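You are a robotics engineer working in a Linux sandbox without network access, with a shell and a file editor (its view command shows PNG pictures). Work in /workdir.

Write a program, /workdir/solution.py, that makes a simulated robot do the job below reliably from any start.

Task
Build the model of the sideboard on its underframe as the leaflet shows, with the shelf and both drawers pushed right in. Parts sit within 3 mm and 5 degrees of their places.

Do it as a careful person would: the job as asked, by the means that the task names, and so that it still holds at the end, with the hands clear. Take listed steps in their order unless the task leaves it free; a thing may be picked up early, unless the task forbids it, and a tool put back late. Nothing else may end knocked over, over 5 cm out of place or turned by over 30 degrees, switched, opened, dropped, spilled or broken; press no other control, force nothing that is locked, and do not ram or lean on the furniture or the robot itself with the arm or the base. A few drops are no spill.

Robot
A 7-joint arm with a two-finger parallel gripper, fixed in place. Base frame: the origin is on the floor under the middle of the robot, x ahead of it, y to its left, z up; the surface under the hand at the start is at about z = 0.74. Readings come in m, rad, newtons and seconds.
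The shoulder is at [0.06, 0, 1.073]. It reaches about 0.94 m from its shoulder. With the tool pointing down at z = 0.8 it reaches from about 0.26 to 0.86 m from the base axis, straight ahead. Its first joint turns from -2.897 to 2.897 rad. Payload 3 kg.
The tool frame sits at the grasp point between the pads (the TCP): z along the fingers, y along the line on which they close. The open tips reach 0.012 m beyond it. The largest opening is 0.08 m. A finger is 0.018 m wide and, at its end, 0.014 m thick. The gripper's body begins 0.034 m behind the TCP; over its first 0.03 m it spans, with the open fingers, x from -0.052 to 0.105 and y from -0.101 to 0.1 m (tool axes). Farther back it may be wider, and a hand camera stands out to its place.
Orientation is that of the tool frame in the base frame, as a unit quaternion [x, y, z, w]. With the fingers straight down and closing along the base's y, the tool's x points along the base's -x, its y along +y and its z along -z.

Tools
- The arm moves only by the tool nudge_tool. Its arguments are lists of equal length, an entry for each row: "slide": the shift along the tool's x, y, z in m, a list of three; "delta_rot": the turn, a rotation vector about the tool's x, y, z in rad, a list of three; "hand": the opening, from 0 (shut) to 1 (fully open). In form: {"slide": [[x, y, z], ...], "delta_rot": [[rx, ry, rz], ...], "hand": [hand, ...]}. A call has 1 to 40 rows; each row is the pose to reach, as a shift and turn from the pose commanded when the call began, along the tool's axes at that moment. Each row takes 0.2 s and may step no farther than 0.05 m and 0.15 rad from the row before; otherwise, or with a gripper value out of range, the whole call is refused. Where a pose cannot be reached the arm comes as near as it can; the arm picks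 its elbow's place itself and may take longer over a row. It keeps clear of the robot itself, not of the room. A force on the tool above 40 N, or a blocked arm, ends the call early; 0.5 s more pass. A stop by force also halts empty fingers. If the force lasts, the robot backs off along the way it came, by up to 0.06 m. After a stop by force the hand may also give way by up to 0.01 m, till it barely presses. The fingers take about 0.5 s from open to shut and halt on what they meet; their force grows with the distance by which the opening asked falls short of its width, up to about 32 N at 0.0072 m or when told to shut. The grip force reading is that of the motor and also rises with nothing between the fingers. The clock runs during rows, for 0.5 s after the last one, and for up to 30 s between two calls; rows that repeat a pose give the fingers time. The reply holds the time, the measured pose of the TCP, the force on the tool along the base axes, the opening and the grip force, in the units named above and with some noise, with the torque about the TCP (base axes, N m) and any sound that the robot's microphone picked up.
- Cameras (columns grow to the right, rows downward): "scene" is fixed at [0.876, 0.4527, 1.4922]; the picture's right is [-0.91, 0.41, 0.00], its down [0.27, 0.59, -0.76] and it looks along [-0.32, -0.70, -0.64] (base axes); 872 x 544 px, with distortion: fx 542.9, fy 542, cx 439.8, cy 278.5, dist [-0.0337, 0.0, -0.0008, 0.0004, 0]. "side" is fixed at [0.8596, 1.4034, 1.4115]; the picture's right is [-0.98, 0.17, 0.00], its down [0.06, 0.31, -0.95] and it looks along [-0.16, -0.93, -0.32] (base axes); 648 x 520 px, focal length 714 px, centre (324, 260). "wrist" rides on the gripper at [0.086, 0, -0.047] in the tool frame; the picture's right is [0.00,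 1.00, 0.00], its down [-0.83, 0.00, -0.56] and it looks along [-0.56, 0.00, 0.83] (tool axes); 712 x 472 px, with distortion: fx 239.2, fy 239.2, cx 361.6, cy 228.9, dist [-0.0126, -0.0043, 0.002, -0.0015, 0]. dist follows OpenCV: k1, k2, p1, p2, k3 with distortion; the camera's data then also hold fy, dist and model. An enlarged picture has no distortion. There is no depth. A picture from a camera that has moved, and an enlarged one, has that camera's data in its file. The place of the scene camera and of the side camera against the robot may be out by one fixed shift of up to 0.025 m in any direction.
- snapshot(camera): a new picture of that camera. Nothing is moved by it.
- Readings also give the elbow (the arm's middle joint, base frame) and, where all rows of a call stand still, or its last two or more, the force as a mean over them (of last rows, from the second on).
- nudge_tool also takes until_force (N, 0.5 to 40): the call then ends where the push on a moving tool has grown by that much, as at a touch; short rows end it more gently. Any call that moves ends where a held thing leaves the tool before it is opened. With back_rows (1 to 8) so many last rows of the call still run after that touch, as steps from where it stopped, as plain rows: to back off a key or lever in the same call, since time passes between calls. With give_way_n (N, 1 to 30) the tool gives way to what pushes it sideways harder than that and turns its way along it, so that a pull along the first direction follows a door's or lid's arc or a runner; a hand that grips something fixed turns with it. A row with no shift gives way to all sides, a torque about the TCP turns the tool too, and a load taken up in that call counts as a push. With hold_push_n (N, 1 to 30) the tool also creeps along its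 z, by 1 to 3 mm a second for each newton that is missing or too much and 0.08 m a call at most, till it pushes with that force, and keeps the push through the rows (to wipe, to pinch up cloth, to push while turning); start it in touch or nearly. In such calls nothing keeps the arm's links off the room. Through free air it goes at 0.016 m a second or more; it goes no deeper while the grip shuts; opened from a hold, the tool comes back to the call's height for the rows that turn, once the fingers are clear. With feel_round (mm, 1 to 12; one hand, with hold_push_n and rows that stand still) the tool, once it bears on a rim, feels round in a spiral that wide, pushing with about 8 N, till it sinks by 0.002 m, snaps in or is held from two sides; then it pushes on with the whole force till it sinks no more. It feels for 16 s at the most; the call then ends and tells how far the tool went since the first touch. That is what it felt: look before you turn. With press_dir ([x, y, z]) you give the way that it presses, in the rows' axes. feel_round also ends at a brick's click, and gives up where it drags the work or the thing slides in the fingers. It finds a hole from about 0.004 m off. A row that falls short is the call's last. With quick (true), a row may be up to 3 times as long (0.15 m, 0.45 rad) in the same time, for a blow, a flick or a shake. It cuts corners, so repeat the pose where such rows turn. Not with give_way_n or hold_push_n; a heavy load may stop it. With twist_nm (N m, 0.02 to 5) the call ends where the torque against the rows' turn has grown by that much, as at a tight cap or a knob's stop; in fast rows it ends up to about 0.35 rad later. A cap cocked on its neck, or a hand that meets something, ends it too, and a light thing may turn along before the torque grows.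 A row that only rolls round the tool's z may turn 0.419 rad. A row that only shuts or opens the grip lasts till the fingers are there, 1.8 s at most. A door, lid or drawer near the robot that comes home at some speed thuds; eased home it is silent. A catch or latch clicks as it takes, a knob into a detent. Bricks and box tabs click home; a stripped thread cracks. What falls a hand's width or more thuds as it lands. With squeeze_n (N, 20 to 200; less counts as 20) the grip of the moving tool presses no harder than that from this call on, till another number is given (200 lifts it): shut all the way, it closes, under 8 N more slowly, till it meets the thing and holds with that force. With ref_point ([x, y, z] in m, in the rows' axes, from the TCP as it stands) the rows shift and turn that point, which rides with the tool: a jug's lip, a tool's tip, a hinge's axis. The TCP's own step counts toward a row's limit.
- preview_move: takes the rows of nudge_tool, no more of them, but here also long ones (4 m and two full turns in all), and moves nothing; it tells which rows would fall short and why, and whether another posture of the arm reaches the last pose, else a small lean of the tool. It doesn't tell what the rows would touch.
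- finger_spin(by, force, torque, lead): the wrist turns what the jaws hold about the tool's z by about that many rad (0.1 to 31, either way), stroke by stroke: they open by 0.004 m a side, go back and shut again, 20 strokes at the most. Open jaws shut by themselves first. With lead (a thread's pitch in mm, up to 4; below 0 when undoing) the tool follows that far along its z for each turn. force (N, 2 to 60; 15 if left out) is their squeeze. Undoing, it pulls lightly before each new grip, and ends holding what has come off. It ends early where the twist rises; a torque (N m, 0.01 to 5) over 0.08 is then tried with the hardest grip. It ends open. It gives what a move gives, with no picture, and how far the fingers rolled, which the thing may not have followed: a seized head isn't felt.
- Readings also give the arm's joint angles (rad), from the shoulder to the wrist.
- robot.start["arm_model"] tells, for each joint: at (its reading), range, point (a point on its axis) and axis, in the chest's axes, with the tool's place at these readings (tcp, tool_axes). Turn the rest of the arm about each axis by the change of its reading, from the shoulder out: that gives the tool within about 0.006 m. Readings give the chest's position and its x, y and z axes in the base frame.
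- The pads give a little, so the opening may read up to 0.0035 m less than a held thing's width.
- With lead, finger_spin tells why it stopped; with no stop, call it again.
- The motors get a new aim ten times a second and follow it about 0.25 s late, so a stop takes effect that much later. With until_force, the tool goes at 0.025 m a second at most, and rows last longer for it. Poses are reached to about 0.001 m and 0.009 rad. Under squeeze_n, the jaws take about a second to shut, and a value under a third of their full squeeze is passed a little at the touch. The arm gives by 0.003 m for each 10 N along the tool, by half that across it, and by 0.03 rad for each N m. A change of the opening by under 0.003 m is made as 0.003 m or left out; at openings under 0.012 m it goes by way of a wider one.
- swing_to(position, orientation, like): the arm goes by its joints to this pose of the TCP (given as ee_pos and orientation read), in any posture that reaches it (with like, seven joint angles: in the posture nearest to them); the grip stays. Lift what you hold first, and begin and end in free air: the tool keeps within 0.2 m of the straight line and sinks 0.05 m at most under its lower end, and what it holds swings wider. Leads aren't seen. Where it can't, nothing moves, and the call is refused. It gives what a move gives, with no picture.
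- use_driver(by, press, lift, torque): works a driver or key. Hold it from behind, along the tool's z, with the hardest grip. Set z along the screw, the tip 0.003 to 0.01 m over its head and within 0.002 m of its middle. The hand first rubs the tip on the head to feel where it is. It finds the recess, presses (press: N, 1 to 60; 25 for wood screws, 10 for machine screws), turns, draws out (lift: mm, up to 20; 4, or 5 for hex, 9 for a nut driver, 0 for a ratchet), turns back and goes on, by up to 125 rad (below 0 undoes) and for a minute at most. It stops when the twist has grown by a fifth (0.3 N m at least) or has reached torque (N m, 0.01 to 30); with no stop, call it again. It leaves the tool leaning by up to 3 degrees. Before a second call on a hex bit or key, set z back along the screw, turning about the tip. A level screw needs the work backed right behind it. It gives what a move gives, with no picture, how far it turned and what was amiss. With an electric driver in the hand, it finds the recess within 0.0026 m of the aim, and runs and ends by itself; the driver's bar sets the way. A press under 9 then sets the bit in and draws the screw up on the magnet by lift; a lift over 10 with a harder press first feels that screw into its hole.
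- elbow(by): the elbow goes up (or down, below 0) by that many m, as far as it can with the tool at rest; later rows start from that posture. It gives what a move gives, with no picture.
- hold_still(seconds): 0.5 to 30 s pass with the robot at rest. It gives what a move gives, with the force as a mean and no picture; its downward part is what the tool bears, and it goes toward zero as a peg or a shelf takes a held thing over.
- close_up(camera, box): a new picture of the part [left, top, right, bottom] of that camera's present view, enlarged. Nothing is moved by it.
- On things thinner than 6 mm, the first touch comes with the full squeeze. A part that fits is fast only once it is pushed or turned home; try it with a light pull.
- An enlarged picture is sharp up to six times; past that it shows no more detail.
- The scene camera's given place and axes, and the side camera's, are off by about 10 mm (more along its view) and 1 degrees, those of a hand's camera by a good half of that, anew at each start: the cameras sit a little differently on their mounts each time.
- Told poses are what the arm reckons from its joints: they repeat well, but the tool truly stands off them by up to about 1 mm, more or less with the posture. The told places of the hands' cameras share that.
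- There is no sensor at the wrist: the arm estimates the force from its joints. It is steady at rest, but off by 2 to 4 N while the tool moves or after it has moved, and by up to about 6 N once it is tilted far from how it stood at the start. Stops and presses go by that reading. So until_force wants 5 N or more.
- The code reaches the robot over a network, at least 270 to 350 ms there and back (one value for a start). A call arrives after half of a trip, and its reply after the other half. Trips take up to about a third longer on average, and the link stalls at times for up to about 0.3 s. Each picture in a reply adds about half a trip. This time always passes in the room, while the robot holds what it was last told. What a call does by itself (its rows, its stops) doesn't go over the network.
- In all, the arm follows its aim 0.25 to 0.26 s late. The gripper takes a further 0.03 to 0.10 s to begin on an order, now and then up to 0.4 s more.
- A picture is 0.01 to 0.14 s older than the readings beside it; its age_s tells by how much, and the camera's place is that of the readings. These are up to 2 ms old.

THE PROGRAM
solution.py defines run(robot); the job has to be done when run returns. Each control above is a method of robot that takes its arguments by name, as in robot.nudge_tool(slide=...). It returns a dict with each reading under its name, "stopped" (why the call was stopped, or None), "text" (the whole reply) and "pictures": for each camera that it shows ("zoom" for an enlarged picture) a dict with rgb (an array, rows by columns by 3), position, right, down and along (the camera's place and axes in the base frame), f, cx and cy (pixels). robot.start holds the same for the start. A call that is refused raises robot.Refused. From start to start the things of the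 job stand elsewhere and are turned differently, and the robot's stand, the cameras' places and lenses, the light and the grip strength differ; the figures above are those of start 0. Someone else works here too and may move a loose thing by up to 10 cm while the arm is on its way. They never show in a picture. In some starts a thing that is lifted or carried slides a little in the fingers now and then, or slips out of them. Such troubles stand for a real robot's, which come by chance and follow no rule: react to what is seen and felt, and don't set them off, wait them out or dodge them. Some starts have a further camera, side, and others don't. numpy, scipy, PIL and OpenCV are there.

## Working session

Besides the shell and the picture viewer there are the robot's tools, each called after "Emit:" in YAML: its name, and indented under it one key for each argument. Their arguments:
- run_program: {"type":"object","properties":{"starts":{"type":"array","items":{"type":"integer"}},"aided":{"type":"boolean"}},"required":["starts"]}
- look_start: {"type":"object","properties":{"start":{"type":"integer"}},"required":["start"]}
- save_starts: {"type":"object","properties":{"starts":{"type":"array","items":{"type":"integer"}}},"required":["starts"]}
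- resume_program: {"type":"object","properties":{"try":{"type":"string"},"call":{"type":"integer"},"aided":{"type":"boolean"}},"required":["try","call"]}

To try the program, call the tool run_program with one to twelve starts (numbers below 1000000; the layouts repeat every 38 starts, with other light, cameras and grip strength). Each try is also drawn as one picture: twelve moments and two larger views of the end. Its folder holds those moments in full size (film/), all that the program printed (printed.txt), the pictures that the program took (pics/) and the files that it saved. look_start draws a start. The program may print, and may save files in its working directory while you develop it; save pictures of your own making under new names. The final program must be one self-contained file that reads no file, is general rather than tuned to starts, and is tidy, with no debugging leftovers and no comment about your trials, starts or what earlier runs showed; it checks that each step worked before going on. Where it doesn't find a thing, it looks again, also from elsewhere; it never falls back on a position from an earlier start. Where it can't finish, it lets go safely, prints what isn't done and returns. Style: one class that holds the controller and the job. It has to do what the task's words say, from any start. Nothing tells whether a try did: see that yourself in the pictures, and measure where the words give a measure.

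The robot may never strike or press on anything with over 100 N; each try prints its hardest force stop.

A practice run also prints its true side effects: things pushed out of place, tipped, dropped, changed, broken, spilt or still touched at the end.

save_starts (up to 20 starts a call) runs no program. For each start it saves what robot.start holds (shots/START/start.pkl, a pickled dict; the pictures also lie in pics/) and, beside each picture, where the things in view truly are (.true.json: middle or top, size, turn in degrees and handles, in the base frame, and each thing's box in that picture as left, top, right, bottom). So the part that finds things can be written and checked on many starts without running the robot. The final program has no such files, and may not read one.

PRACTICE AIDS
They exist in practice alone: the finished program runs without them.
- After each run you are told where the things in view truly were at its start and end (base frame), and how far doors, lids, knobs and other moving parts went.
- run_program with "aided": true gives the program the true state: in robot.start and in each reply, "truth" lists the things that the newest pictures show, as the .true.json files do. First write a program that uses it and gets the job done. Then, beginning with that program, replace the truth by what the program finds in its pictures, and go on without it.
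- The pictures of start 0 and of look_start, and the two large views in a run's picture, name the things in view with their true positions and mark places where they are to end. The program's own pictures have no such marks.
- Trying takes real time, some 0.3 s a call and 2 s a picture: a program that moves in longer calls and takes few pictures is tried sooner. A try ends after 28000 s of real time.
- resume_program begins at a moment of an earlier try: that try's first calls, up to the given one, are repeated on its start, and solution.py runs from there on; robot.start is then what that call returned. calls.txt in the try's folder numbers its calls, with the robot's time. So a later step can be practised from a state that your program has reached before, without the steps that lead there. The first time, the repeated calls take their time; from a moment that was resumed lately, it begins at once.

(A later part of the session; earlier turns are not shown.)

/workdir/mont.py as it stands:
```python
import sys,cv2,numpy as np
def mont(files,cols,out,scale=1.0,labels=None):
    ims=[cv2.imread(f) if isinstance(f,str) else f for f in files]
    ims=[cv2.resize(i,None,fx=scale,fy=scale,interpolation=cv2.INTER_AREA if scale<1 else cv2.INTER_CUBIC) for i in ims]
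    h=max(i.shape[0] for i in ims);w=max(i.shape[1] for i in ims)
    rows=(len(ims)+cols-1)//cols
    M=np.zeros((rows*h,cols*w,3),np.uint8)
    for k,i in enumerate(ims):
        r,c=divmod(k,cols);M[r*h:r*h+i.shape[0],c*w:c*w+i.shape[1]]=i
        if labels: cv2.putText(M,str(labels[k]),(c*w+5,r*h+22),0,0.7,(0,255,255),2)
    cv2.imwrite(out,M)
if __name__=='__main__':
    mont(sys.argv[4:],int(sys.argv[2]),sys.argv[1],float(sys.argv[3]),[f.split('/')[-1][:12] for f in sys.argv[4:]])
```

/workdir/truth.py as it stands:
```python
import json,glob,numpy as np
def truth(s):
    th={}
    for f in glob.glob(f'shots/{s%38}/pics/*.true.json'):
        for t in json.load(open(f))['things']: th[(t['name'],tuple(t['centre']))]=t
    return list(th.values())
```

```bash
cd /workdir; cat bc.sh; cat dr.py | head -40; tail -70 runs/032_start34/log.txt | cut -c1-230 | head -60
```

```text
#!/bin/bash
# bc.sh RUN call_from call_to [width]
a=$(awk -v n=$2 '$2 ~ /^t[0-9]|look/ && $1>=n {print NR; exit}' runs/$1/log.txt); b=$(awk -v n=$3 '$2 ~ /^t[0-9]|look/ && $1>=n {print NR; exit}' runs/$1/log.txt)
sed -n "${a},${b}p" runs/$1/log.txt | grep -v "kept\|look f\|plan cost\|^ *{" | sed -E 's/doubt.*//; s/ +/ /g; s/\{.until_force.: ([0-9]+)\}/uf\1/; s/ send / /; s/measure //; s/underframe/uf/; s/stopped in row ([0-9]+): the force on the tool (changed|passed).*/ROW\1 \2/; s/ q[-0-9.,]* / /; s/ t[0-9]+ / /' | cut -c1-${4:-170}
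import re,sys
def steps(run):
    out=[]
    for l in open(f'runs/{run}/log.txt'):
        l=l.strip()
        if l.startswith('STEP'): out.append([l.split()[1]+':'])
        elif not out: continue
        elif l.startswith('MOUNT'):
            e=float(re.search(r'effort (\S+)',l).group(1))
            if e<3: out[-1].append('M')
        elif l.startswith('LOST'): out[-1].append('LOST' if 'forced' in l else 'SLIP')
        elif l.startswith('CK') and 'lost' in l: out[-1].append('ck'+l.split()[1])
        elif l.startswith('NOTE seek'):
            m=re.match(r'NOTE seek ([a-z ]*) (\S+)',l); out[-1].append('s%s%s'%('('+m.group(1).split()[-1]+')' if 'rack' in l or 'underfr' in l else '',m.group(2).lstrip('0')))
        elif l.startswith('NOTE true'):
            m=re.search(r'miss (\S+) tilt (\S+) z \[(\S+), (\S+)\] at \[(.*)\] r (\S+) pic (\d+)',l)
            if m: out[-1].append('<%.0f t%s z%.0f-%.0f @%s #%s>'%(float(m.group(1)),m.group(2),float(m.group(3))*1e3-740,float(m.group(4))*1e3-740,','.join(x.rstrip('.') for x in m.group(5).split()),m.group(7)))
        elif l.startswith('NOTE near'): out[-1].append('n'+l.split()[3])
        elif l.startswith('NOTE drag'): out[-1].append('DRAG')
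        elif l.startswith('NOTE STUCK'): out[-1].append('STUCK')
        elif l.startswith('NOTE stand'): out[-1].append('su')
        elif l.startswith('NOTE') and not re.match('NOTE (swivel|panels|inspect)',l): out[-1].append(l.split()[1])
        elif l.startswith('SITS'): out[-1].append('off'+re.search(r'off (\S+)',l).group(1))
        elif re.match(r'\d+ t\d+ send',l):
            if 'its limit' in l: out[-1].append('F40@'+l.split()[0])
            elif 'MISS' in l: out[-1].append('miss@'+l.split()[0])
            elif 'changed by' in l and out[-1][-1]!='DRAG': out[-1].append('f'+l.split()[0])
    return out
if __name__=='__main__':
    for s in sys.argv[2].split(','):
        print('==',s)
        for st in steps(f'{sys.argv[1]}_start{s}'):
            t=' '.join(st)
            if re.search('LOST|SLIP|STUCK|<|F40|miss@',t): print(t[:int(sys.argv[3]) if len(sys.argv)>3 else 420])
 274 t563 send n2  err [-0.00 0.15 -0.36 | -1.3 -4.9 2.2] F[0.5, 0.9, 1.0] q-0.0,0.3,-0.1,2.3,0.1,0.6,0.9 w4.5 [120.62 -38.30 49.14 | 0.4 -5.6 1572.9] 
 275 t565 send n4  err [0.10 0.05 -0.06 | -1.3 -4.9 0.5] F[1.0, 1.4, 1.2] q-0.0,0.3,-0.1,2.3,0.1,0.6,0.9 w4.5 [120.76 -38.25 43.94 | 0.4 -5.6 1571.2] 
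     TAP door rim 6.0 at 0.0 0.0 left -2.9
 276 t566 send n3 {'until_force': 8} err [0.20 0.15 0.24 | -1.3 -4.9 0.5] F[1.3, 1.4, 1.0] q-0.0,0.3,-0.1,2.3,0.1,0.5,0.9 w4.5 [120.71 -38.11 41.54 | 0.4 -5.6 1571.2] 
     LEFT 0.4
 277 t568 send n1  err [0.30 0.15 0.24 | -7.0 1.1 2.2] F[1.22, 1.02, 0.48] q-0.0,0.3,-0.1,2.3,0.1,0.6,0.9 w9.0  
 278 t569 send n4  err [0.30 0.15 0.24 | -5.9 2.8 2.1] F[1.18, 0.97, 0.42] q-0.0,0.3,-0.1,2.3,0.1,0.6,0.9 w9.0  
 279 t570 send n1  err [0.30 0.15 0.24 | -7.0 1.1 2.2] F[1.16, 0.95, 0.42] q-0.0,0.3,-0.1,2.3,0.1,0.6,0.9 w14.0  
 280 t572 send n6  err [0.50 0.55 -0.06 | -7.0 1.1 2.2] F[2.6, 2.1, -0.8] q-0.0,0.2,-0.1,2.3,0.0,0.7,0.9 w14.0  
 281 look f239 off [0.06 -0.12 0.19 | 0.8 0.8 -0.7]
     locate underframe sup 0.86 n772 d [-0.10 0.22 -0.14 | 2.1 0.2 0.1]
     measure door sup 0.92 n50 d [0.00 0.13 0.04 | -1.2 -0.1 -1.5] doubt [0.47 0.51 0.52 3.79 5.08 2.96]
     SITS door off 0.3 sup 0.92
CK 281 done 13 real 1387
STEP 13 back top board
MOUNT top board effort 0.10 polar [-0.57  0.32  0.75 -0.95 -0.   -0.  ]
     plan cost 0.0 0 0
 282 t577 send n17  err [0.03 0.06 -0.00 | -1.6 -1.8 -3.3] F[2.01, -0.55, -0.08] q0.0,0.1,0.1,2.1,-0.0,0.9,-0.3 w14.0  
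 283 look f239 off [-0.06 0.20 -0.12 | 0.9 0.6 0.2]
     locate underframe sup 0.86 n1679 d [-0.48 -0.28 0.14 | -1.2 -0.6 -1.2]
     measure wide panel sup 0.95 n71 d [0.37 -0.40 -0.52 | -0.4 1.6 -0.9] doubt [0.33 0.51 0.62 3.85 4.04 3.33]
     measure narrow panel sup 0.83 n77 d [0.19 -0.32 -0.30 | 0.3 1.7 -2.2] doubt [0.39 0.37 0.68 3.93 5.12 3.93]
     measure narrow panel sup 0.75 n89 d [-0.09 -0.38 0.12 | 0.8 2.2 -3.6] doubt [0.39 0.36 0.62 3.94 5.03 3.91]
     measure wide panel sup 0.90 n71 d [0.11 -0.02 0.09 | 0.4 2.3 0.5] doubt [0.33 0.51 0.59 3.82 4.09 3.45]
NOTE panels 0.9/0.95 0.6/0.83 0.5/0.75 0.4/0.90
     plan cost 15.5 0 0
 284 t583 send n14  err [0.01 -0.30 -0.15 | -4.0 0.7 -1.8] F[0.5, 0.6, 0.9] q-0.2,-0.1,-0.2,2.8,-0.1,0.4,0.7 w52.0  
     swivel [-0.36 -0.08 -0.07  2.83 -0.02  0.39  0.7 ] [-0.24 -0.08 -0.2   2.83 -0.06  0.39  0.73] [-0.05 0.20 0.08 | 2.3 -3.2 -1.0] 
     swivel [-0.37 -0.08 -0.07  2.83 -0.02  0.39  0.71] [-0.24 -0.08 -0.2   2.83 -0.06  0.39  0.73] [0.00 0.00 0.00 | 0.0 0.0 0.0] 
     swivel [-0.37 -0.08 -0.07  2.83 -0.02  0.39  0.71] [-0.24 -0.08 -0.2   2.83 -0.06  0.39  0.73] [0.00 0.00 0.00 | 0.0 0.0 0.0] 
     swivel [-0.37 -0.08 -0.07  2.83 -0.02  0.39  0.71] [-0.24 -0.08 -0.2   2.83 -0.06  0.39  0.73] [0.00 0.00 0.00 | 0.0 0.0 0.0] 
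     swivel [-0.37 -0.08 -0.07  2.83 -0.02  0.39  0.71] [-0.24 -0.08 -0.2   2.83 -0.06  0.39  0.73] [0.00 0.00 0.00 | 0.0 0.0 0.0] 
     swivel [-0.37 -0.08 -0.07  2.83 -0.02  0.39  0.71] [-0.24 -0.08 -0.2   2.83 -0.06  0.39  0.73] [0.00 0.00 0.00 | 0.0 0.0 0.0] 
     swivel [-0.37 -0.08 -0.07  2.83 -0.02  0.39  0.71] [-0.24 -0.08 -0.2   2.83 -0.06  0.39  0.73] [0.00 0.00 0.00 | 0.0 0.0 0.0] 
     swivel [-0.37 -0.08 -0.07  2.83 -0.02  0.39  0.71] [-0.24 -0.08 -0.2   2.83 -0.06  0.39  0.73] [0.00 0.00 0.00 | 0.0 0.0 0.0] 
     swivel [-0.37 -0.08 -0.07  2.83 -0.02  0.39  0.71] [-0.24 -0.08 -0.2   2.83 -0.06  0.39  0.73] [0.00 0.00 0.00 | 0.0 0.0 0.0] 
     swivel [-0.37 -0.08 -0.07  2.83 -0.02  0.39  0.71] [-0.24 -0.08 -0.2   2.83 -0.06  0.39  0.73] [0.00 0.00 0.00 | 0.0 0.0 0.0] 
     swivel [-0.37 -0.08 -0.07  2.83 -0.02  0.39  0.71] [-0.24 -0.08 -0.2   2.83 -0.06  0.39  0.73] [0.00 0.00 0.00 | 0.0 0.0 0.0] 
     swivel [-0.37 -0.08 -0.07  2.83 -0.02  0.39  0.71] [-0.24 -0.08 -0.2   2.83 -0.06  0.39  0.73] [0.00 0.00 0.00 | 0.0 0.0 0.0] 
     swivel [-0.37 -0.08 -0.07  2.83 -0.02  0.39  0.71] [-0.24 -0.08 -0.2   2.83 -0.06  0.39  0.73] [0.00 0.00 0.00 | 0.0 0.0 0.0] 
     swivel [-0.37 -0.08 -0.07  2.83 -0.02  0.39  0.71] [-0.24 -0.08 -0.2   2.83 -0.06  0.39  0.73] [0.00 0.00 0.00 | 0.0 0.0 0.0] 
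     swivel [-0.37 -0.08 -0.07  2.83 -0.02  0.39  0.71] [-0.24 -0.08 -0.2   2.83 -0.06  0.39  0.73] [0.00 0.00 0.00 | 0.0 0.0 0.0] 
     swivel [-0.37 -0.08 -0.07  2.83 -0.02  0.39  0.71] [-0.24 -0.08 -0.2   2.83 -0.06  0.39  0.73] [0.00 0.00 0.00 | 0.0 0.0 0.0] 
     swivel [-0.37 -0.08 -0.07  2.83 -0.02  0.39  0.71] [-0.24 -0.08 -0.2   2.83 -0.06  0.39  0.73] [0.00 0.00 0.00 | 0.0 0.0 0.0] 
     swivel [-0.37 -0.08 -0.07  2.83 -0.02  0.39  0.71] [-0.24 -0.08 -0.2   2.83 -0.06  0.39  0.73] [0.00 0.00 0.00 | 0.0 0.0 0.0] 
     swivel [-0.37 -0.08 -0.07  2.83 -0.02  0.39  0.71] [-0.24 -0.08 -0.2   2.83 -0.06  0.39  0.73] [0.00 0.00 0.00 | 0.0 0.0 0.0] 
     swivel [-0.37 -0.08 -0.07  2.83 -0.02  0.39  0.71] [-0.24 -0.08 -0.2   2.83 -0.06  0.39  0.73] [0.00 0.00 0.00 | 0.0 0.0 0.0] 
     swivel [-0.37 -0.08 -0.07  2.83 -0.02  0.39  0.71] [-0.24 -0.08 -0.2   2.83 -0.06  0.39  0.73] [0.00 0.00 0.00 | 0.0 0.0 0.0] 
     swivel [-0.37 -0.08 -0.07  2.83 -0.02  0.39  0.71] [-0.24 -0.08 -0.2   2.83 -0.06  0.39  0.73] [0.00 0.00 0.00 | 0.0 0.0 0.0] 
     swivel [-0.37 -0.08 -0.07  2.83 -0.02  0.39  0.71] [-0.24 -0.08 -0.2   2.83 -0.06  0.39  0.73] [0.00 0.00 0.00 | 0.0 0.0 0.0] 
     swivel [-0.37 -0.08 -0.07  2.83 -0.02  0.39  0.71] [-0.24 -0.08 -0.2   2.83 -0.06  0.39  0.73] [0.00 0.00 0.00 | 0.0 0.0 0.0] 
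     swivel [-0.37 -0.08 -0.07  2.83 -0.02  0.39  0.71] [-0.24 -0.08 -0.2   2.83 -0.06  0.39  0.73] [0.00 0.00 0.00 | 0.0 0.0 0.0] 
     swivel [-0.37 -0.08 -0.07  2.83 -0.02  0.39  0.71] [-0.24 -0.08 -0.2   2.83 -0.06  0.39  0.73] [0.00 0.00 0.00 | 0.0 0.0 0.0] 
     swivel [-0.37 -0.08 -0.07  2.83 -0.02  0.39  0.71] [-0.24 -0.08 -0.2   2.83 -0.06  0.39  0.73] [0.00 0.00 0.00 | 0.0 0.0 0.0] 
     swivel [-0.37 -0.08 -0.07  2.83 -0.02  0.39  0.71] [-0.24 -0.08 -0.2   2.83 -0.06  0.39  0.73] [0.00 0.00 0.00 | 0.0 0.0 0.0] 
     swivel [-0.37 -0.08 -0.07  2.83 -0.02  0.39  0.71] [-0.24 -0.08 -0.2   2.83 -0.06  0.39  0.73] [0.00 0.00 0.00 | 0.0 0.0 0.0] 
     swivel [-0.37 -0.08 -0.07  2.83 -0.02  0.39  0.71] [-0.24 -0.08 -0.2   2.83 -0.06  0.39  0.73] [0.00 0.00 0.00 | 0.0 0.0 0.0] 
     swivel [-0.37 -0.08 -0.07  2.83 -0.02  0.39  0.71] [-0.24 -0.08 -0.2   2.83 -0.06  0.39  0.73] [0.00 0.00 0.00 | 0.0 0.0 0.0] 
     swivel [-0.37 -0.08 -0.07  2.83 -0.02  0.39  0.71] [-0.24 -0.08 -0.2   2.83 -0.06  0.39  0.73] [0.00 0.00 0.00 | 0.0 0.0 0.0] 
     swivel [-0.37 -0.08 -0.07  2.83 -0.02  0.39  0.71] [-0.24 -0.08 -0.2   2.83 -0.06  0.39  0.73] [0.00 0.00 0.00 | 0.0 0.0 0.0] 
```

```bash
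cd /workdir; grep -n "STEP 16" runs/032_start41/log.txt; awk '/STEP 16/{f=1} f' runs/032_start41/log.txt | grep -v "kept\|look f" | sed -E 's/doubt.*//; s/ +/ /g' | cut -c1-190 | awk '/plan cost 4[0-9][0-9][0-9]/{c++} {print}' | tail -75 | head -48
```

```text
967:STEP 16 lower drawer
 SLIDE 69 at 0.0 0.0 shove 0.6 held 0.4
 way 28.0
 598 t1285 send n12 {'until_force': 10} err [0.51 0.11 -0.51 | -0.8 0.5 1.9] F[-1.7, -1.5, -0.2] q-2.3,-0.7,2.1,2.6,2.2,0.3,-1.3 w69.3 [38.51 -31.59 47.20 | 0.3 -0.9 1.9] 
 599 t1287 send n1 err [0.41 0.21 -0.51 | -0.8 0.5 1.9] F[-1.67, -1.51, 0.22] q-2.3,-0.7,2.1,2.6,2.2,0.3,-1.3 w79.9 
 600 t1288 send n4 err [0.41 -0.31 0.07 | -2.6 1.3 1.5] F[-0.7, -0.9, 0.1] q-2.2,-0.6,2.0,2.6,2.1,0.2,-1.3 w79.9 
 plan cost 4.8 0 0
 601 t1291 send n6 err [0.27 0.14 -0.40 | -1.7 -0.6 0.3] F[-3.0, -1.9, 3.2] q-2.1,-0.8,2.0,2.7,2.5,0.4,-1.4 w0.0 
 locate underframe sup 0.82 n785 d [0.23 -0.08 -0.11 | 1.1 -1.0 1.6]
 603 t1292 send n2 err [0.09 -0.13 0.08 | 1.3 2.9 -1.8] F[-1.7, 0.5, 2.8] q-2.1,-0.8,2.0,2.7,2.5,0.4,-1.4 w0.0 
 604 t1295 send n10 {'until_force': 12} err [0.05 0.10 -0.03 | 1.3 2.9 -1.8] F[-2.4, -1.4, 1.5] q-2.2,-0.8,2.0,2.6,2.4,0.4,-1.4 w0.0 
 shove sup 0.86 [-0.30 0.29 -0.18 | -2.0 0.6 -0.0]
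 606 t1298 send n4 {'until_force': 12} err [0.22 0.11 -0.13 | 1.3 2.9 -1.8] F[-2.3, -1.0, 1.4] q-2.2,-0.8,2.0,2.6,2.4,0.4,-1.4 w0.0 
 shove sup 0.86 [0.01 0.42 0.11 | 0.1 1.4 0.9]
 608 t1300 send n4 {'until_force': 12} err [0.01 -0.20 -0.14 | 1.3 2.9 -1.8] F[-2.0, -0.1, 2.9] q-2.2,-0.8,2.0,2.6,2.4,0.4,-1.4 w0.0 
 shove sup 0.86 [-0.13 0.49 0.01 | -1.8 0.7 0.6]
 610 t1302 send n4 {'until_force': 12} err [-0.01 0.10 0.32 | 1.3 2.9 -1.8] F[-1.2, -0.6, 1.8] q-2.3,-0.8,2.0,2.6,2.4,0.4,-1.4 w0.0 
 611 t1304 send n3 err [-0.01 -0.06 0.32 | 0.5 1.2 -1.5] F[0.3, -1.1, 1.0] q-2.2,-0.8,2.0,2.6,2.4,0.4,-1.4 w0.0 
 612 t1305 send n3 err [0.01 -0.16 0.53 | 0.5 1.2 -1.5] F[-1.7, -1.5, 2.1] q-2.2,-0.8,2.0,2.6,2.4,0.4,-1.4 w0.0 
 plan cost 51.2 0 0
 plan cost 2710.7 0.11 0
 plan cost 110.3 0.11 0.18
 613 t1309 send n4 err [-0.14 0.29 0.61 | 4.8 0.9 -1.6] F[-0.9, -1.6, 2.6] q-1.8,-0.7,1.5,2.7,1.5,0.4,-0.7 w0.0 
 swivel [-1.66 0.24 1.39 2.56 1.8 -0.48 -1.39] [-1.67 0.23 1.39 2.56 1.81 -0.47 -1.41] [0.07 -0.03 -0.86 | -1.3 1.2 -2.4] 
 swivel [-1.23 -0.16 1.04 2.69 1.62 -0.07 -1.07] [-1.66 0.22 1.38 2.56 1.83 -0.46 -1.42] [-0.13 0.01 0.06 | -2.0 -3.7 -1.4] 
 swivel [-1.02 -0.04 0.82 2.6 1.63 -0.16 -1.07] [-0.89 0.08 0.56 2.49 2.17 -0.33 -1.72] [0.02 0.06 -0.12 | 1.8 -0.8 -0.4] 
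 swivel [-1.28 0.1 0.98 2.52 2.05 -0.35 -1.6 ] [-1.25 0.1 0.94 2.51 2.06 -0.35 -1.61] [0.50 -0.17 0.09 | -0.6 2.8 2.0] 
 swivel [-1.6 0.18 1.31 2.55 1.89 -0.42 -1.46] [-1.57 0.17 1.28 2.55 1.9 -0.41 -1.48] [-0.06 -0.27 0.25 | 0.8 1.8 -0.2] 
 swivel [-1.73 0.32 1.47 2.58 1.73 -0.55 -1.35] [-1.57 0.17 1.28 2.55 1.9 -0.41 -1.48] [0.06 -0.08 -0.03 | 0.0 0.0 0.0] 
 swivel [-1.73 0.32 1.47 2.58 1.73 -0.55 -1.36] [-1.55 0.16 1.25 2.54 1.92 -0.41 -1.49] [-0.02 -0.06 0.12 | 0.0 0.0 0.0] 
 swivel [-1.72 0.3 1.45 2.57 1.74 -0.54 -1.36] [-1.71 0.29 1.44 2.56 1.77 -0.53 -1.39] [-0.45 -0.39 0.11 | 2.0 3.7 1.4] 
 swivel [-1.99 -0.32 1.72 2.52 1.88 0.06 -1.37] [-1.71 0.29 1.44 2.56 1.77 -0.52 -1.38] [0.09 0.13 -0.16 | 0.0 0.0 0.0] 
 swivel [-1.46 0.14 1.16 2.52 1.99 -0.39 -1.56] [-1.43 0.14 1.12 2.52 2. -0.39 -1.58] [-0.26 0.23 -0.10 | 2.0 1.2 -3.2] 
 swivel [-1.69 0.27 1.41 2.56 1.8 -0.51 -1.41] [-1.67 0.26 1.39 2.55 1.83 -0.5 -1.44] [-0.03 -0.21 0.13 | -1.0 2.6 0.2] 
 swivel [-1.37 0.04 1.13 2.65 1.63 -0.26 -1.12] [-1.67 0.26 1.39 2.55 1.83 -0.5 -1.43] [0.14 0.13 -0.07 | 1.8 -0.8 -0.4] 
 swivel [-1.36 0.03 1.12 2.65 1.63 -0.26 -1.12] [-1.65 0.24 1.37 2.54 1.85 -0.48 -1.45] [-0.04 -0.35 0.14 | 0.0 0.0 0.0] 
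 swivel [-1.28 -0.02 1.05 2.67 1.65 -0.21 -1.1 ] [-1.65 0.24 1.37 2.54 1.85 -0.48 -1.45] [0.03 0.42 -0.02 | 0.0 0.0 0.0] 
 swivel [-1.28 -0.01 1.05 2.67 1.65 -0.22 -1.1 ] [-1.63 0.22 1.35 2.54 1.87 -0.47 -1.47] [0.15 0.27 -0.07 | 0.0 0.0 0.0] 
 swivel [-1.75 0.42 1.49 2.57 1.68 -0.64 -1.35] [-1.63 0.22 1.35 2.54 1.87 -0.47 -1.47] [-0.15 -0.27 0.07 | 0.0 0.0 0.0] 
 swivel [-1.24 0. 1. 2.66 1.67 -0.23 -1.13] [-1.6 0.21 1.32 2.53 1.89 -0.45 -1.48] [-0.04 -0.00 -0.09 | 0.0 0.0 0.0] 
 swivel [-1.74 0.39 1.48 2.57 1.71 -0.61 -1.36] [-1.6 0.21 1.32 2.53 1.89 -0.45 -1.48] [0.04 0.00 0.09 | 0.0 0.0 0.0] 
 swivel [-1.74 0.39 1.48 2.57 1.71 -0.61 -1.36] [-1.57 0.19 1.28 2.53 1.92 -0.44 -1.5 ] [-0.10 0.07 -0.06 | 0.0 0.0 0.0] 
 swivel [-1.73 0.36 1.47 2.56 1.73 -0.59 -1.37] [-1.57 0.19 1.29 2.53 1.92 -0.44 -1.5 ] [0.10 -0.07 0.06 | 0.0 0.0 0.0] 
 swivel [-1.73 0.36 1.47 2.57 1.73 -0.59 -1.37] [-1.54 0.17 1.25 2.52 1.95 -0.42 -1.53] [-0.08 0.14 -0.19 | 0.0 0.0 0.0] 
 swivel [-1.72 0.33 1.45 2.56 1.75 -0.56 -1.38] [-1.54 0.17 1.25 2.52 1.95 -0.42 -1.53] [0.08 -0.14 0.19 | 0.0 0.0 0.0] 
 swivel [-1.72 0.33 1.45 2.56 1.75 -0.56 -1.38] [-1.49 0.16 1.2 2.52 1.98 -0.41 -1.55] [-0.04 -0.00 -0.09 | 0.0 0.0 0.0] 
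 swivel [-1.13 0.1 0.81 2.48 2.14 -0.36 -1.71] [-1.11 0.1 0.79 2.48 2.15 -0.35 -1.71] [0.28 0.04 -0.24 | -2.6 -1.0 0.6] 
 swivel [-0.72 0.08 0.38 2.46 2.27 -0.33 -1.84] [-0.8 0.08 0.46 2.46 2.25 -0.33 -1.81] [0.01 -0.22 -0.11 | 0.0 0.0 0.0] 
 swivel [-1.2 0.1 0.88 2.49 2.13 -0.36 -1.69] [-1.16 0.1 0.84 2.49 2.13 -0.36 -1.7 ] [0.27 0.27 0.20 | 0.0 0.0 0.0] 
```

```bash
cd /workdir; awk '/STEP 16/{f=1} f' runs/032_start38/log.txt | grep -v "kept\|look f" | sed -E 's/doubt.*//; s/ +/ /g' | cut -c1-200 | head -70
```

```text
STEP 16 lower drawer
MOUNT drawer effort 16.16 polar [-0.2 0.59 0.78 -0.95 -0.4 -0.29]
NOTE near effort 0.06 [-18.00 38.00 33.00 | 3093.9 -0.0 545.5] [-0.28 0.65 0.77 0.7 -0.23 0.27]
 plan cost 3.1 0 0
 678 t1664 send n16 err [0.23 -0.37 -0.60 | -0.5 2.3 -0.8] F[-0.9, 1.1, -1.2] q-1.0,1.2,1.2,1.4,-1.2,1.6,-0.1 w15.0 
 locate drawer sup 0.91 n259 d [0.50 -0.23 -0.03 | -0.4 -0.9 -1.1]
 680 t1666 send n4 err [-0.74 0.15 0.16 | -0.8 1.2 -1.6] F[-0.8, 0.9, 0.2] q-1.0,1.3,1.1,1.4,-1.2,1.5,-0.1 w15.0 
 681 t1669 send n8 {'until_force': 9} err [-0.14 -0.45 0.52 | -0.8 1.2 -1.6] F[-0.2, 1.4, 0.1] q-1.0,1.3,1.1,1.4,-1.2,1.5,-0.1 w15.0 
 682 t1670 send n1 err [-0.11 -0.45 0.51 | -0.6 1.0 -1.3] F[-0.15, 1.13, -0.01] q-1.0,1.3,1.1,1.4,-1.2,1.5,-0.1 w3.6 
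 683 t1672 send n6 err [-0.41 -0.55 0.51 | 1.7 -0.5 -1.6] F[-1.6, 0.7, -1.0] q-1.0,1.2,1.2,1.4,-1.2,1.6,-0.1 w3.6 [-216.58 61.05 50.09 | 2.7 2.7 -428.5] 
 hold sup 0.92 w1698 d(tool) [-0.20 0.37 -0.58 | -0.9 1.2 0.8] 
NOTE down lies [ 0.01 0.56 0.77 1.17 -0.32 0.14] effort 0.04 then 0.08 [-283.43 -97.28 -0.63 | 3.4 0.1 329.4]
 plan cost 2.2 0 0
 swivel [-0.82 1.01 0.83 1.46 -0.89 1.38 -0.2 ] [-0.79 0.97 0.77 1.48 -0.84 1.34 -0.22] [0.14 -0.20 -0.05 | 0.4 -0.6 1.2] 
 686 t1680 send n14 err [-0.50 -0.21 0.40 | -0.1 -2.9 2.4] F[-1.8, -1.2, 0.0] q-0.7,0.8,0.9,2.0,-1.1,1.1,-0.4 w3.6 
 hold sup 0.80 w1536 d(tool) [0.01 -0.04 0.13 | 1.4 1.8 -0.7] 
 688 t1682 send n3 err [-0.08 0.31 -0.12 | -1.9 -0.7 1.4] F[-2.9, -0.2, -0.5] q-0.7,0.9,0.9,1.9,-1.1,1.1,-0.4 w3.6 
 689 t1684 send n3 {'until_force': 10} err [-0.38 0.11 -0.02 | -1.9 -0.7 1.4] F[-1.1, -0.8, 0.7] q-0.7,0.9,0.9,1.9,-1.1,1.1,-0.4 w3.6 
 690 t1685 send n5 err [-0.08 -0.19 0.68 | -1.9 -0.7 1.4] F[-1.8, -0.2, 0.2] q-0.7,0.9,0.9,1.9,-1.1,1.1,-0.4 w3.6 
 691 t1687 send n1 err [-0.08 -0.29 0.68 | 8.4 -1.3 1.4] F[-2.06, -0.86, -0.17] q-0.7,0.9,0.9,1.9,-1.1,1.1,-0.4 w14.5 
 692 t1689 send n6 err [0.12 -0.59 -0.02 | 8.4 -1.3 1.4] F[-0.6, 1.9, -0.8] q-0.8,0.8,1.0,2.0,-1.0,1.2,-0.4 w14.5 
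MOUNT drawer effort 0.08 polar [ 0.04 0.49 0.78 -0.43 -0.2 -0.44]
 plan cost 4.3 0 0
 swivel [-0.51 0.57 0.63 2. -0.78 1. -0.57] [-0.48 0.56 0.6 2.01 -0.76 0.98 -0.58] [-0.02 -0.06 -0.10 | 0.3 -4.9 0.5] 
 swivel [-0.13 0.48 0.22 2.03 -0.54 0.88 -0.71] [-0.12 0.48 0.21 2.03 -0.53 0.88 -0.71] [-0.53 -0.05 -0.51 | 0.3 2.9 1.7] 
 swivel [ 0.25 0.47 -0.17 2.04 -0.31 0.82 -0.86] [ 0.23 0.47 -0.16 2.04 -0.31 0.82 -0.85] [-0.17 -0.42 -0.38 | -3.5 -2.5 0.5] 
 696 t1698 send n6 err [-0.37 -0.13 0.06 | -3.0 -5.8 -1.0] F[-0.3, -0.1, -1.1] q0.3,0.3,-0.3,2.3,-0.4,0.6,-0.3 w80.0 
 swivel [ 0.7 0.37 -0.63 2.29 -0.14 0.53 -0.45] [ 0.68 0.36 -0.6 2.29 -0.16 0.53 -0.43] [-0.06 0.33 -0.23 | -1.8 0.8 -3.8] 
 698 t1703 send n12 err [-0.05 0.17 -1.14 | -4.7 -4.8 -1.5] F[0.2, -0.3, -2.2] q0.9,0.4,-0.8,2.7,0.0,-0.2,0.6 w80.0 
 locate drawer sup 0.91 n234 d [-0.42 1.31 0.13 | 1.0 0.2 3.5]
 700 t1706 send n4 err [0.16 0.29 0.18 | -4.4 -3.8 -5.0] F[0.1, 0.4, -2.6] q0.8,0.5,-0.6,2.6,-0.0,-0.3,0.7 w80.0 
 701 t1708 send n7 {'until_force': 9} err [0.36 -0.11 -0.14 | 4.0 -3.5 -5.0] F[-0.7, 1.0, -2.0] q0.7,0.6,-0.6,2.6,-0.0,-0.4,0.7 w80.0 
 702 t1710 send n1 err [0.27 -0.08 -0.10 | 3.0 -2.6 -3.8] F[-0.66, 0.97, -2.05] q0.7,0.6,-0.6,2.6,-0.0,-0.4,0.7 w69.3 
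 703 t1712 send n6 err [0.27 0.02 0.30 | 2.6 -4.5 -3.7] F[-1.7, 0.8, -3.1] q0.8,0.4,-0.7,2.7,0.0,-0.3,0.6 w69.3 
 hold sup 0.85 w498 d(tool) [-0.38 0.31 -0.55 | -1.8 11.7 0.6] 
 plan cost 225.6 0 0
 plan cost 68.0 0.11 0
 swivel [ 0.92 0.5 -0.87 2.64 -0.42 -0.28 1.01] [ 0.91 0.48 -0.84 2.64 -0.34 -0.28 0.94] [-0.39 -0.13 -0.38 | -1.5 -2.5 4.1] 
 swivel [ 0.97 0.55 -0.99 2.59 -0.75 -0.31 1.33] [ 0.98 0.55 -0.99 2.6 -0.75 -0.31 1.33] [0.28 0.26 -0.38 | 0.0 0.0 0.0] 
 707 t1720 send n2 err [0.20 -0.29 -0.61 | 2.1 -3.6 -2.9] F[0.0, -2.4, -2.6] q1.3,0.2,-1.3,2.6,-0.9,0.0,1.3 w69.3 
 swivel [ 0.98 0.09 -1.05 2.59 -1.11 0.08 1.44] [ 0.96 0.09 -1.03 2.59 -1.15 0.09 1.47] [0.05 -0.47 0.42 | 1.1 -1.6 1.6] 
 709 t1729 send n21 err [1.02 -0.74 155.84 | 2.4 -2.4 -2.4] F[0.9, -2.5, 0.4] q1.6,1.4,-1.9,3.0,1.6,1.1,-0.8 w69.3 [38.96 -110.00 202.85 | 0.2 3.4 -2.4] MISS
 {'out of reach, approached as far as the arm can': 'row 17 (row 17: joint 4 at its end (1 is at the shoulder); short by 0.02 m and 0.0 rad)'}
 plan cost 110.6 0 0
 plan cost 115.6 0.11 0
 swivel [ 1.78 1.07 -2.07 3.04 1.41 0.72 -0.77] [ 1.62 1.42 -1.9 3.03 1.58 1.09 -0.8 ] [-0.76 0.59 0.30 | 0.0 0.0 0.0] 
 711 t1734 send n9 err [1.12 -1.74 155.64 | 3.5 6.0 -2.9] F[-0.9, 0.3, -0.9] q1.6,1.4,-1.9,3.0,1.6,1.1,-0.8 w69.3 [39.83 -109.52 202.39 | -6.8 -1.3 -2.9] MISS
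 {'out of reach, approached as far as the arm can': 'row 5 (row 5: joint 4 at its end (1 is at the shoulder); short by 0.039 m and 0.0 rad)'}
 plan cost 146.3 0 0
 plan cost 151.3 0.11 0
 swivel [ 1.79 1.05 -2.08 3.04 1.38 0.7 -0.77] [ 1.7 1.21 -1.99 3.03 1.48 0.87 -0.8 ] [-0.13 -0.22 0.18 | 1.2 -0.4 -3.0] 
 swivel [ 1.9 0.91 -2.19 3.05 1.27 0.55 -0.72] [ 1.7 1.2 -2. 3.03 1.47 0.86 -0.79] [0.01 0.07 -0.12 | -1.2 0.4 3.0] 
 714 t1740 send n9 err [1.02 -1.24 155.34 | 3.5 6.0 -2.9] F[-1.7, 0.4, -3.6] q1.6,1.4,-1.9,3.0,1.5,1.0,-0.8 w69.3 [39.52 -109.92 202.09 | -6.8 -1.3 -2.9] MISS
 {'out of reach, approached as far as the arm can': 'row 5 (row 5: joint 4 at its end (1 is at the shoulder); short by 0.039 m and 0.0 rad)'}
 plan cost 172.2 0 0
 plan cost 177.2 0.11 0
 swivel [ 1.81 1.01 -2.1 3.04 1.36 0.66 -0.76] [ 1.67 1.28 -1.96 3.03 1.51 0.94 -0.8 ] [-0.11 -0.08 -0.06 | 1.2 -0.4 -3.0] 
 716 t1744 send n9 err [0.92 -1.64 155.14 | 3.5 6.0 -2.9] F[-1.2, -0.4, -2.2] q1.6,1.3,-1.9,3.0,1.5,1.0,-0.8 w69.3 [39.88 -109.73 201.89 | -6.8 -1.3 -2.9] MISS
 {'out of reach, approached as far as the arm can': 'row 5 (row 5: joint 4 at its end (1 is at the shoulder); short by 0.038 m and 0.0 rad)'}
NOTE down lies [ 0.04 0.52 0.78 -0.43 -0.21 -0.46] effort 0.01 then 0.01 [-303.43 -74.91 -0.54 | 3.4 0.1 329.4]
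 plan cost 68.3 0 0
 plan cost 32.9 0.11 0
 717 t1751 send n20 err [-0.11 0.01 0.15 | -4.5 -2.1 1.8] F[0.3, 0.0, -0.7] q1.6,1.4,-1.2,2.4,2.0,0.8,-0.5 w69.3 
 swivel [ 1.49 1.15 -1.16 2.37 1.89 0.54 -0.64] [ 1.47 1.1 -1.13 2.36 1.88 0.5 -0.66] [-0.14 -0.00 -0.27 | 3.8 -0.2 -0.3] 
 719 t1754 send n1 err [-0.11 -0.39 -0.75 | 5.8 0.3 4.4] F[0.8, -0.5, -1.0] q1.5,1.1,-1.1,2.4,1.9,0.5,-0.7 w69.3 
 hold sup 0.85 w511 d(tool) [-0.08 0.09 -0.03 | 0.4 1.8 -0.8] 
 721 t1756 send n3 err [0.27 -0.01 -0.38 | -4.6 1.8 4.0] F[-0.9, 1.1, -2.3] q1.4,1.2,-1.1,2.3,2.0,0.5,-0.7 w69.3 
 722 t1758 send n3 {'until_force': 10} err [0.17 0.09 0.32 | -5.0 -0.1 4.1] F[-1.2, 0.6, -1.7] q1.4,1.2,-1.1,2.3,2.0,0.5,-0.7 w69.3 
 723 t1759 send n5 err [0.47 0.19 0.52 | -3.1 -0.5 4.6] F[-0.1, -1.3, -0.8] q1.4,1.2,-1.1,2.3,2.0,0.5,-0.7 w69.3 
 724 t1761 send n1 err [0.47 0.29 0.52 | -2.8 0.9 -3.9] F[-0.63, -2.25, -1.67] q1.4,1.2,-1.0,2.3,2.0,0.5,-0.7 w80.0 
```

```bash
cd /workdir; cat dev.py | head -80; cat sim.py | head -120; ls runs/032_start38/ck*
```

```text
import pickle,sys,glob,time,json
exec(compile(''.join(open(f).read() for f in sorted(glob.glob('/workdir/src/[0-8]*.py'))),'src','exec'))
log=print
from mont import mont
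from truth import truth
np.set_printoptions(suppress=True,precision=2,linewidth=200)
def surveys():
    return {int(f.split('start')[1].split('/')[0]):f for f in sorted(glob.glob('runs/00[89]*/survey.pkl'))}
def middle(s):
    sc=pickle.load(open(f'shots/{s%38}/start.pkl','rb'))['pictures']['scene']; q=sc['position']+sc['along']*(0.74-sc['position'][2])/sc['along'][2]
    return from_polar(np.arctan2(q[1],q[0]-.06),0.45,0)[:3,3]
def draw(v,items,scale=1,col=(0,255,0)):
    im=cv2.resize(v.image[...,::-1].clip(0,255).astype(np.uint8),None,fx=scale,fy=scale,interpolation=cv2.INTER_CUBIC)
    for sh,w,oth in items:
        for u in project(v,apply(w,sh.points[visible_edges(v,sh,w,oth)])):
            cv2.circle(im,tuple((((u+0.5)*scale-0.5)*16).astype(int)),12,col,-1,cv2.LINE_AA,4)
    return im
def load_pics(run):
    out=[]
    for f in sorted(glob.glob(f'runs/{run}/pics/*.json')):
        if 'true' in f: continue
        d=json.load(open(f)); d['file']=f[:-5]+'.png'; out.append(d)
    return out
def get_pic(d):
    p={k:(np.array(v) if isinstance(v,list) else v) for k,v in d.items()}; p['rgb']=cv2.imread(d['file'])[...,::-1]; return p
def job_at(f):
    j=Sideboard.__new__(Sideboard); vars(j).update(pickle.load(open(f,'rb'))); return j
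def pv(a):
    return '[%s | %s]' % (' '.join('%.2f' % v for v in a[:3, 3] * 1e3), ' '.join('%.1f' % v for v in rotvec(a) * 1e3))
def view_at(run,n,j,opening):
    f=glob.glob(f'runs/{run}/pics/{n:03d}_*.json'); f=[x for x in f if 'true' not in x and ('wrist' in x or 'zoom' in x)][0]
    d=json.load(open(f)); d['file']=f[:-5]+'.png'
    return make_view(get_pic(d),opening,j.correction)
def ck_of(run,label):
    n=[int(l.split()[1]) for l in open(f'runs/{run}/log.txt') if l.startswith('CK') and label+' real' in l][-1]
    return job_at(f'runs/{run}/ck{n:04d}.pkl')
# kinematic dry run of the whole job with perfect vision
exec(open('dev.py').read())
import os
def layout(s):
    for f in sorted(glob.glob('runs/0[2-9]*_start*/log.txt'),reverse=True):
        r=f.split('/')[1]
        if int(r[:3])>25 and int(r.split('start')[1])%38==s and 'surveyed real' in open(f).read():
            return ck_of(r,'surveyed')
    if os.path.exists(f'v/things{s}.pkl'):
        j=ck_of('026_start0' if os.path.exists('runs/026_start0') else '026_start1','surveyed'); j.things=pickle.load(open(f'v/things{s}.pkl','rb'))
        for t in j.things: t.eased=None
        j.model=j.all_of('underframe')[0]
        if j.model.pose[:3,1]@(j.model.pose[:3,3]-SHOULDER)<0: j.model.pose=j.model.pose@HALF_TURN
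        j.ground=depth_map(np.vstack([apply(t.pose,corners(SHAPES[t.kind]))[:,:2] for t in j.things if t.kind!='leaflet']))
        return j
class Refused(Exception): pass
class Mock:
    Refused=Refused
    def __init__(s,job,q): s.j=job; s.q=np.array([q],float); s.cmd=job.tool(); s.w=0.08; s.rows=0; s.sw=0; s.notes=[]; s.trace=[]; s.grab=None
    def reply(s,T):
        return {'ee_pos':list(T[:3,3]-s.j.offset),'orientation':list(Rotation.from_matrix(T[:3,:3]).as_quat()),'joint angles':list(s.q[0]),'gripper_width':s.w,'stopped':None,'force':[0,0,0],'time':0}
    def nudge_tool(s,slide,delta_rot,hand,**o):
        j=s.j; base=j.aim; prev=EYE; worst=(1,0); room=(1,0)
        s.w=max(hand[-1]*.08, s.grab.width-.0015) if s.grab and hand[-1]==0 else hand[-1]*.08
        if hand[-1]>0 and not j.held and not j.taking: s.grab=None
        obs=j.solids(*j.ignore) if j.travelling else None
        for a,b in zip(slide,delta_rot):
            st=pose(a,b); d=inv(prev)@st; prev=st
            assert norm(d[:3,3])<=0.05 and norm(rotvec(d))<=0.15,(d,j.done)
            T=base@st; s.q=follow(j.arm,s.q,T)[0]; s.rows+=1
            pl,_,P,A=arm_at(j.arm,s.q); m=np.minimum(s.q-j.arm.ends[0],j.arm.ends[1]-s.q)[0]
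            bar=norm(np.stack([P[0,5],P[0,6],(P[0,6]+pl[0])/2])[:,None]-(SHOULDER+np.array([[-.1],[0],[.1]])*A[0,1])).min()
            if m.min()<0.05: s.note('lim q%d'%(m.argmin()+1),m.min())
            if bar<0.17: s.note('bar',bar)
            if norm(P[0,3,:2]-MAST)<0.12: s.note('mast',norm(P[0,3,:2]-MAST))
            if norm(pl[0]-T[:3,3])>0.002: s.note('reach',-norm(pl[0]-T[:3,3]))
            if obs is not None:
                c=clearance([(T,hand_boxes(s.w))]+(placed(SHAPES[j.held.kind],T@j.hold) if j.held else []),obs)
                if c<0.008: s.note('room',c)
            elif not j.held or 1:
                c=clearance([(T,hand_boxes(s.w)[6:])],j.solids()+[(flat(0,0,j.table),np.array([box(3000,3000,(-100,0))]))])
                if c<0.002: s.note('HAND',c)
            s.trace.append((j.done,T,j.held and (j.held.kind,T@j.hold)))
        if j.verbose and j.done in j.verbose: print(j.done,j.where,len(slide),'polar',to_polar(T),'q',s.q[0],file=sys.stderr)
        return s.reply(T)
    def note(s,what,v):
        k=(s.j.done,what,s.j.where)
        for n in s.notes:
            if n[0]==k: n[1]=min(n[1],v); return
        s.notes.append([k,v])
    def swing_to(s,position,orientation,like):
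        s.q=np.array([like]); s.sw+=1
        if s.j.verbose and s.j.done in s.j.verbose: print('   swivel',s.q[0],file=sys.stderr)
        return s.reply(s.j.tool())
class Sim(Sideboard):
    travelling=False; ignore=(); taking=False; where=''
    def survey(s): pass
    def look(s,points=None): return None
    def locate(s,v,b): return True
    def measure(s,views,thing,*a,**k): return SimpleNamespace(pose=thing.pose,support=1,worth=100,count=100)
    def measure_hold(s,v,*a,**k): pass
    def ck(s,l=''): pass
    def ext(s,*a): pass
    def shove(s,*a): return 0
    def seek(s,*a): pass
    def drag(s,*a): s.near.append("DRAG"); return super().drag(*a)
    def travel(s,*a):
        s.travelling=True; s.where='T>'+sys._getframe(1).f_code.co_name; super().travel(*a); s.travelling=False
    def send(s,rows,free=True,**o):
        if not s.travelling:
            f=sys._getframe(1)
            while f.f_code.co_name in('line','set_hand','steady','enter'): f=f.f_back
            s.where=f.f_code.co_name
        return super().send(rows,free,**o)
    def take(s,part,grip):
        s.robot.grab=grip; s.taking=True; r=super().take(part,grip); s.taking=False; return r
    def bring_near(s,part):
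        s.near.append(part.kind); return super().bring_near(part)
def simulate(n,verbose=(),quiet=True):
    global log
    j0=layout(n)
    if j0 is None: return None
    j=Sim.__new__(Sim); vars(j).update(vars(j0)); j.near=[]; j.verbose=verbose
    if not hasattr(j,'arm'): j.arm=make_arm(pickle.load(open('shots/0/start.pkl','rb')))
    for t in j.things: t.handled=False; t.home=t.pose
    if j.ground.shape[-1]==2: j.ground=depth_map(j.ground[:,0])
    j.failed_grips=[]; j.aim=j.tool(); j.robot=Mock(j,j.reply['joint angles'])
    log=(lambda *a:None) if quiet else print
    t=time.time()
    import io,contextlib
    with contextlib.redirect_stdout(io.StringIO() if quiet else sys.stdout) as out: j.build()
    print(n,'done',j.done,'rows',j.robot.rows,'swivels',j.robot.sw,'t %.0f'%(time.time()-t),j.near,out.getvalue()[:70].strip() if quiet and j.done<18 else '',' '.join('%d:%s@%s=%.3f'%(*k,v) for k,v in j.robot.notes),flush=True)
    return j
if __name__=='__main__':
    for n in (map(int,sys.argv[1].split(',')) if len(sys.argv)>1 else range(38)): simulate(n,[int(a) for a in sys.argv[2:]])
runs/032_start38/ck0018.pkl
runs/032_start38/ck0037.pkl
runs/032_start38/ck0058.pkl
runs/032_start38/ck0075.pkl
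runs/032_start38/ck0092.pkl
runs/032_start38/ck0109.pkl
runs/032_start38/ck0133.pkl
runs/032_start38/ck0158.pkl
runs/032_start38/ck0192.pkl
runs/032_start38/ck0215.pkl
runs/032_start38/ck0240.pkl
runs/032_start38/ck0265.pkl
runs/032_start38/ck0290.pkl
runs/032_start38/ck0313.pkl
runs/032_start38/ck0337.pkl
runs/032_start38/ck0396.pkl
runs/032_start38/ck0429.pkl
runs/032_start38/ck0449.pkl
runs/032_start38/ck0460.pkl
runs/032_start38/ck0640.pkl
runs/032_start38/ck0677.pkl
```

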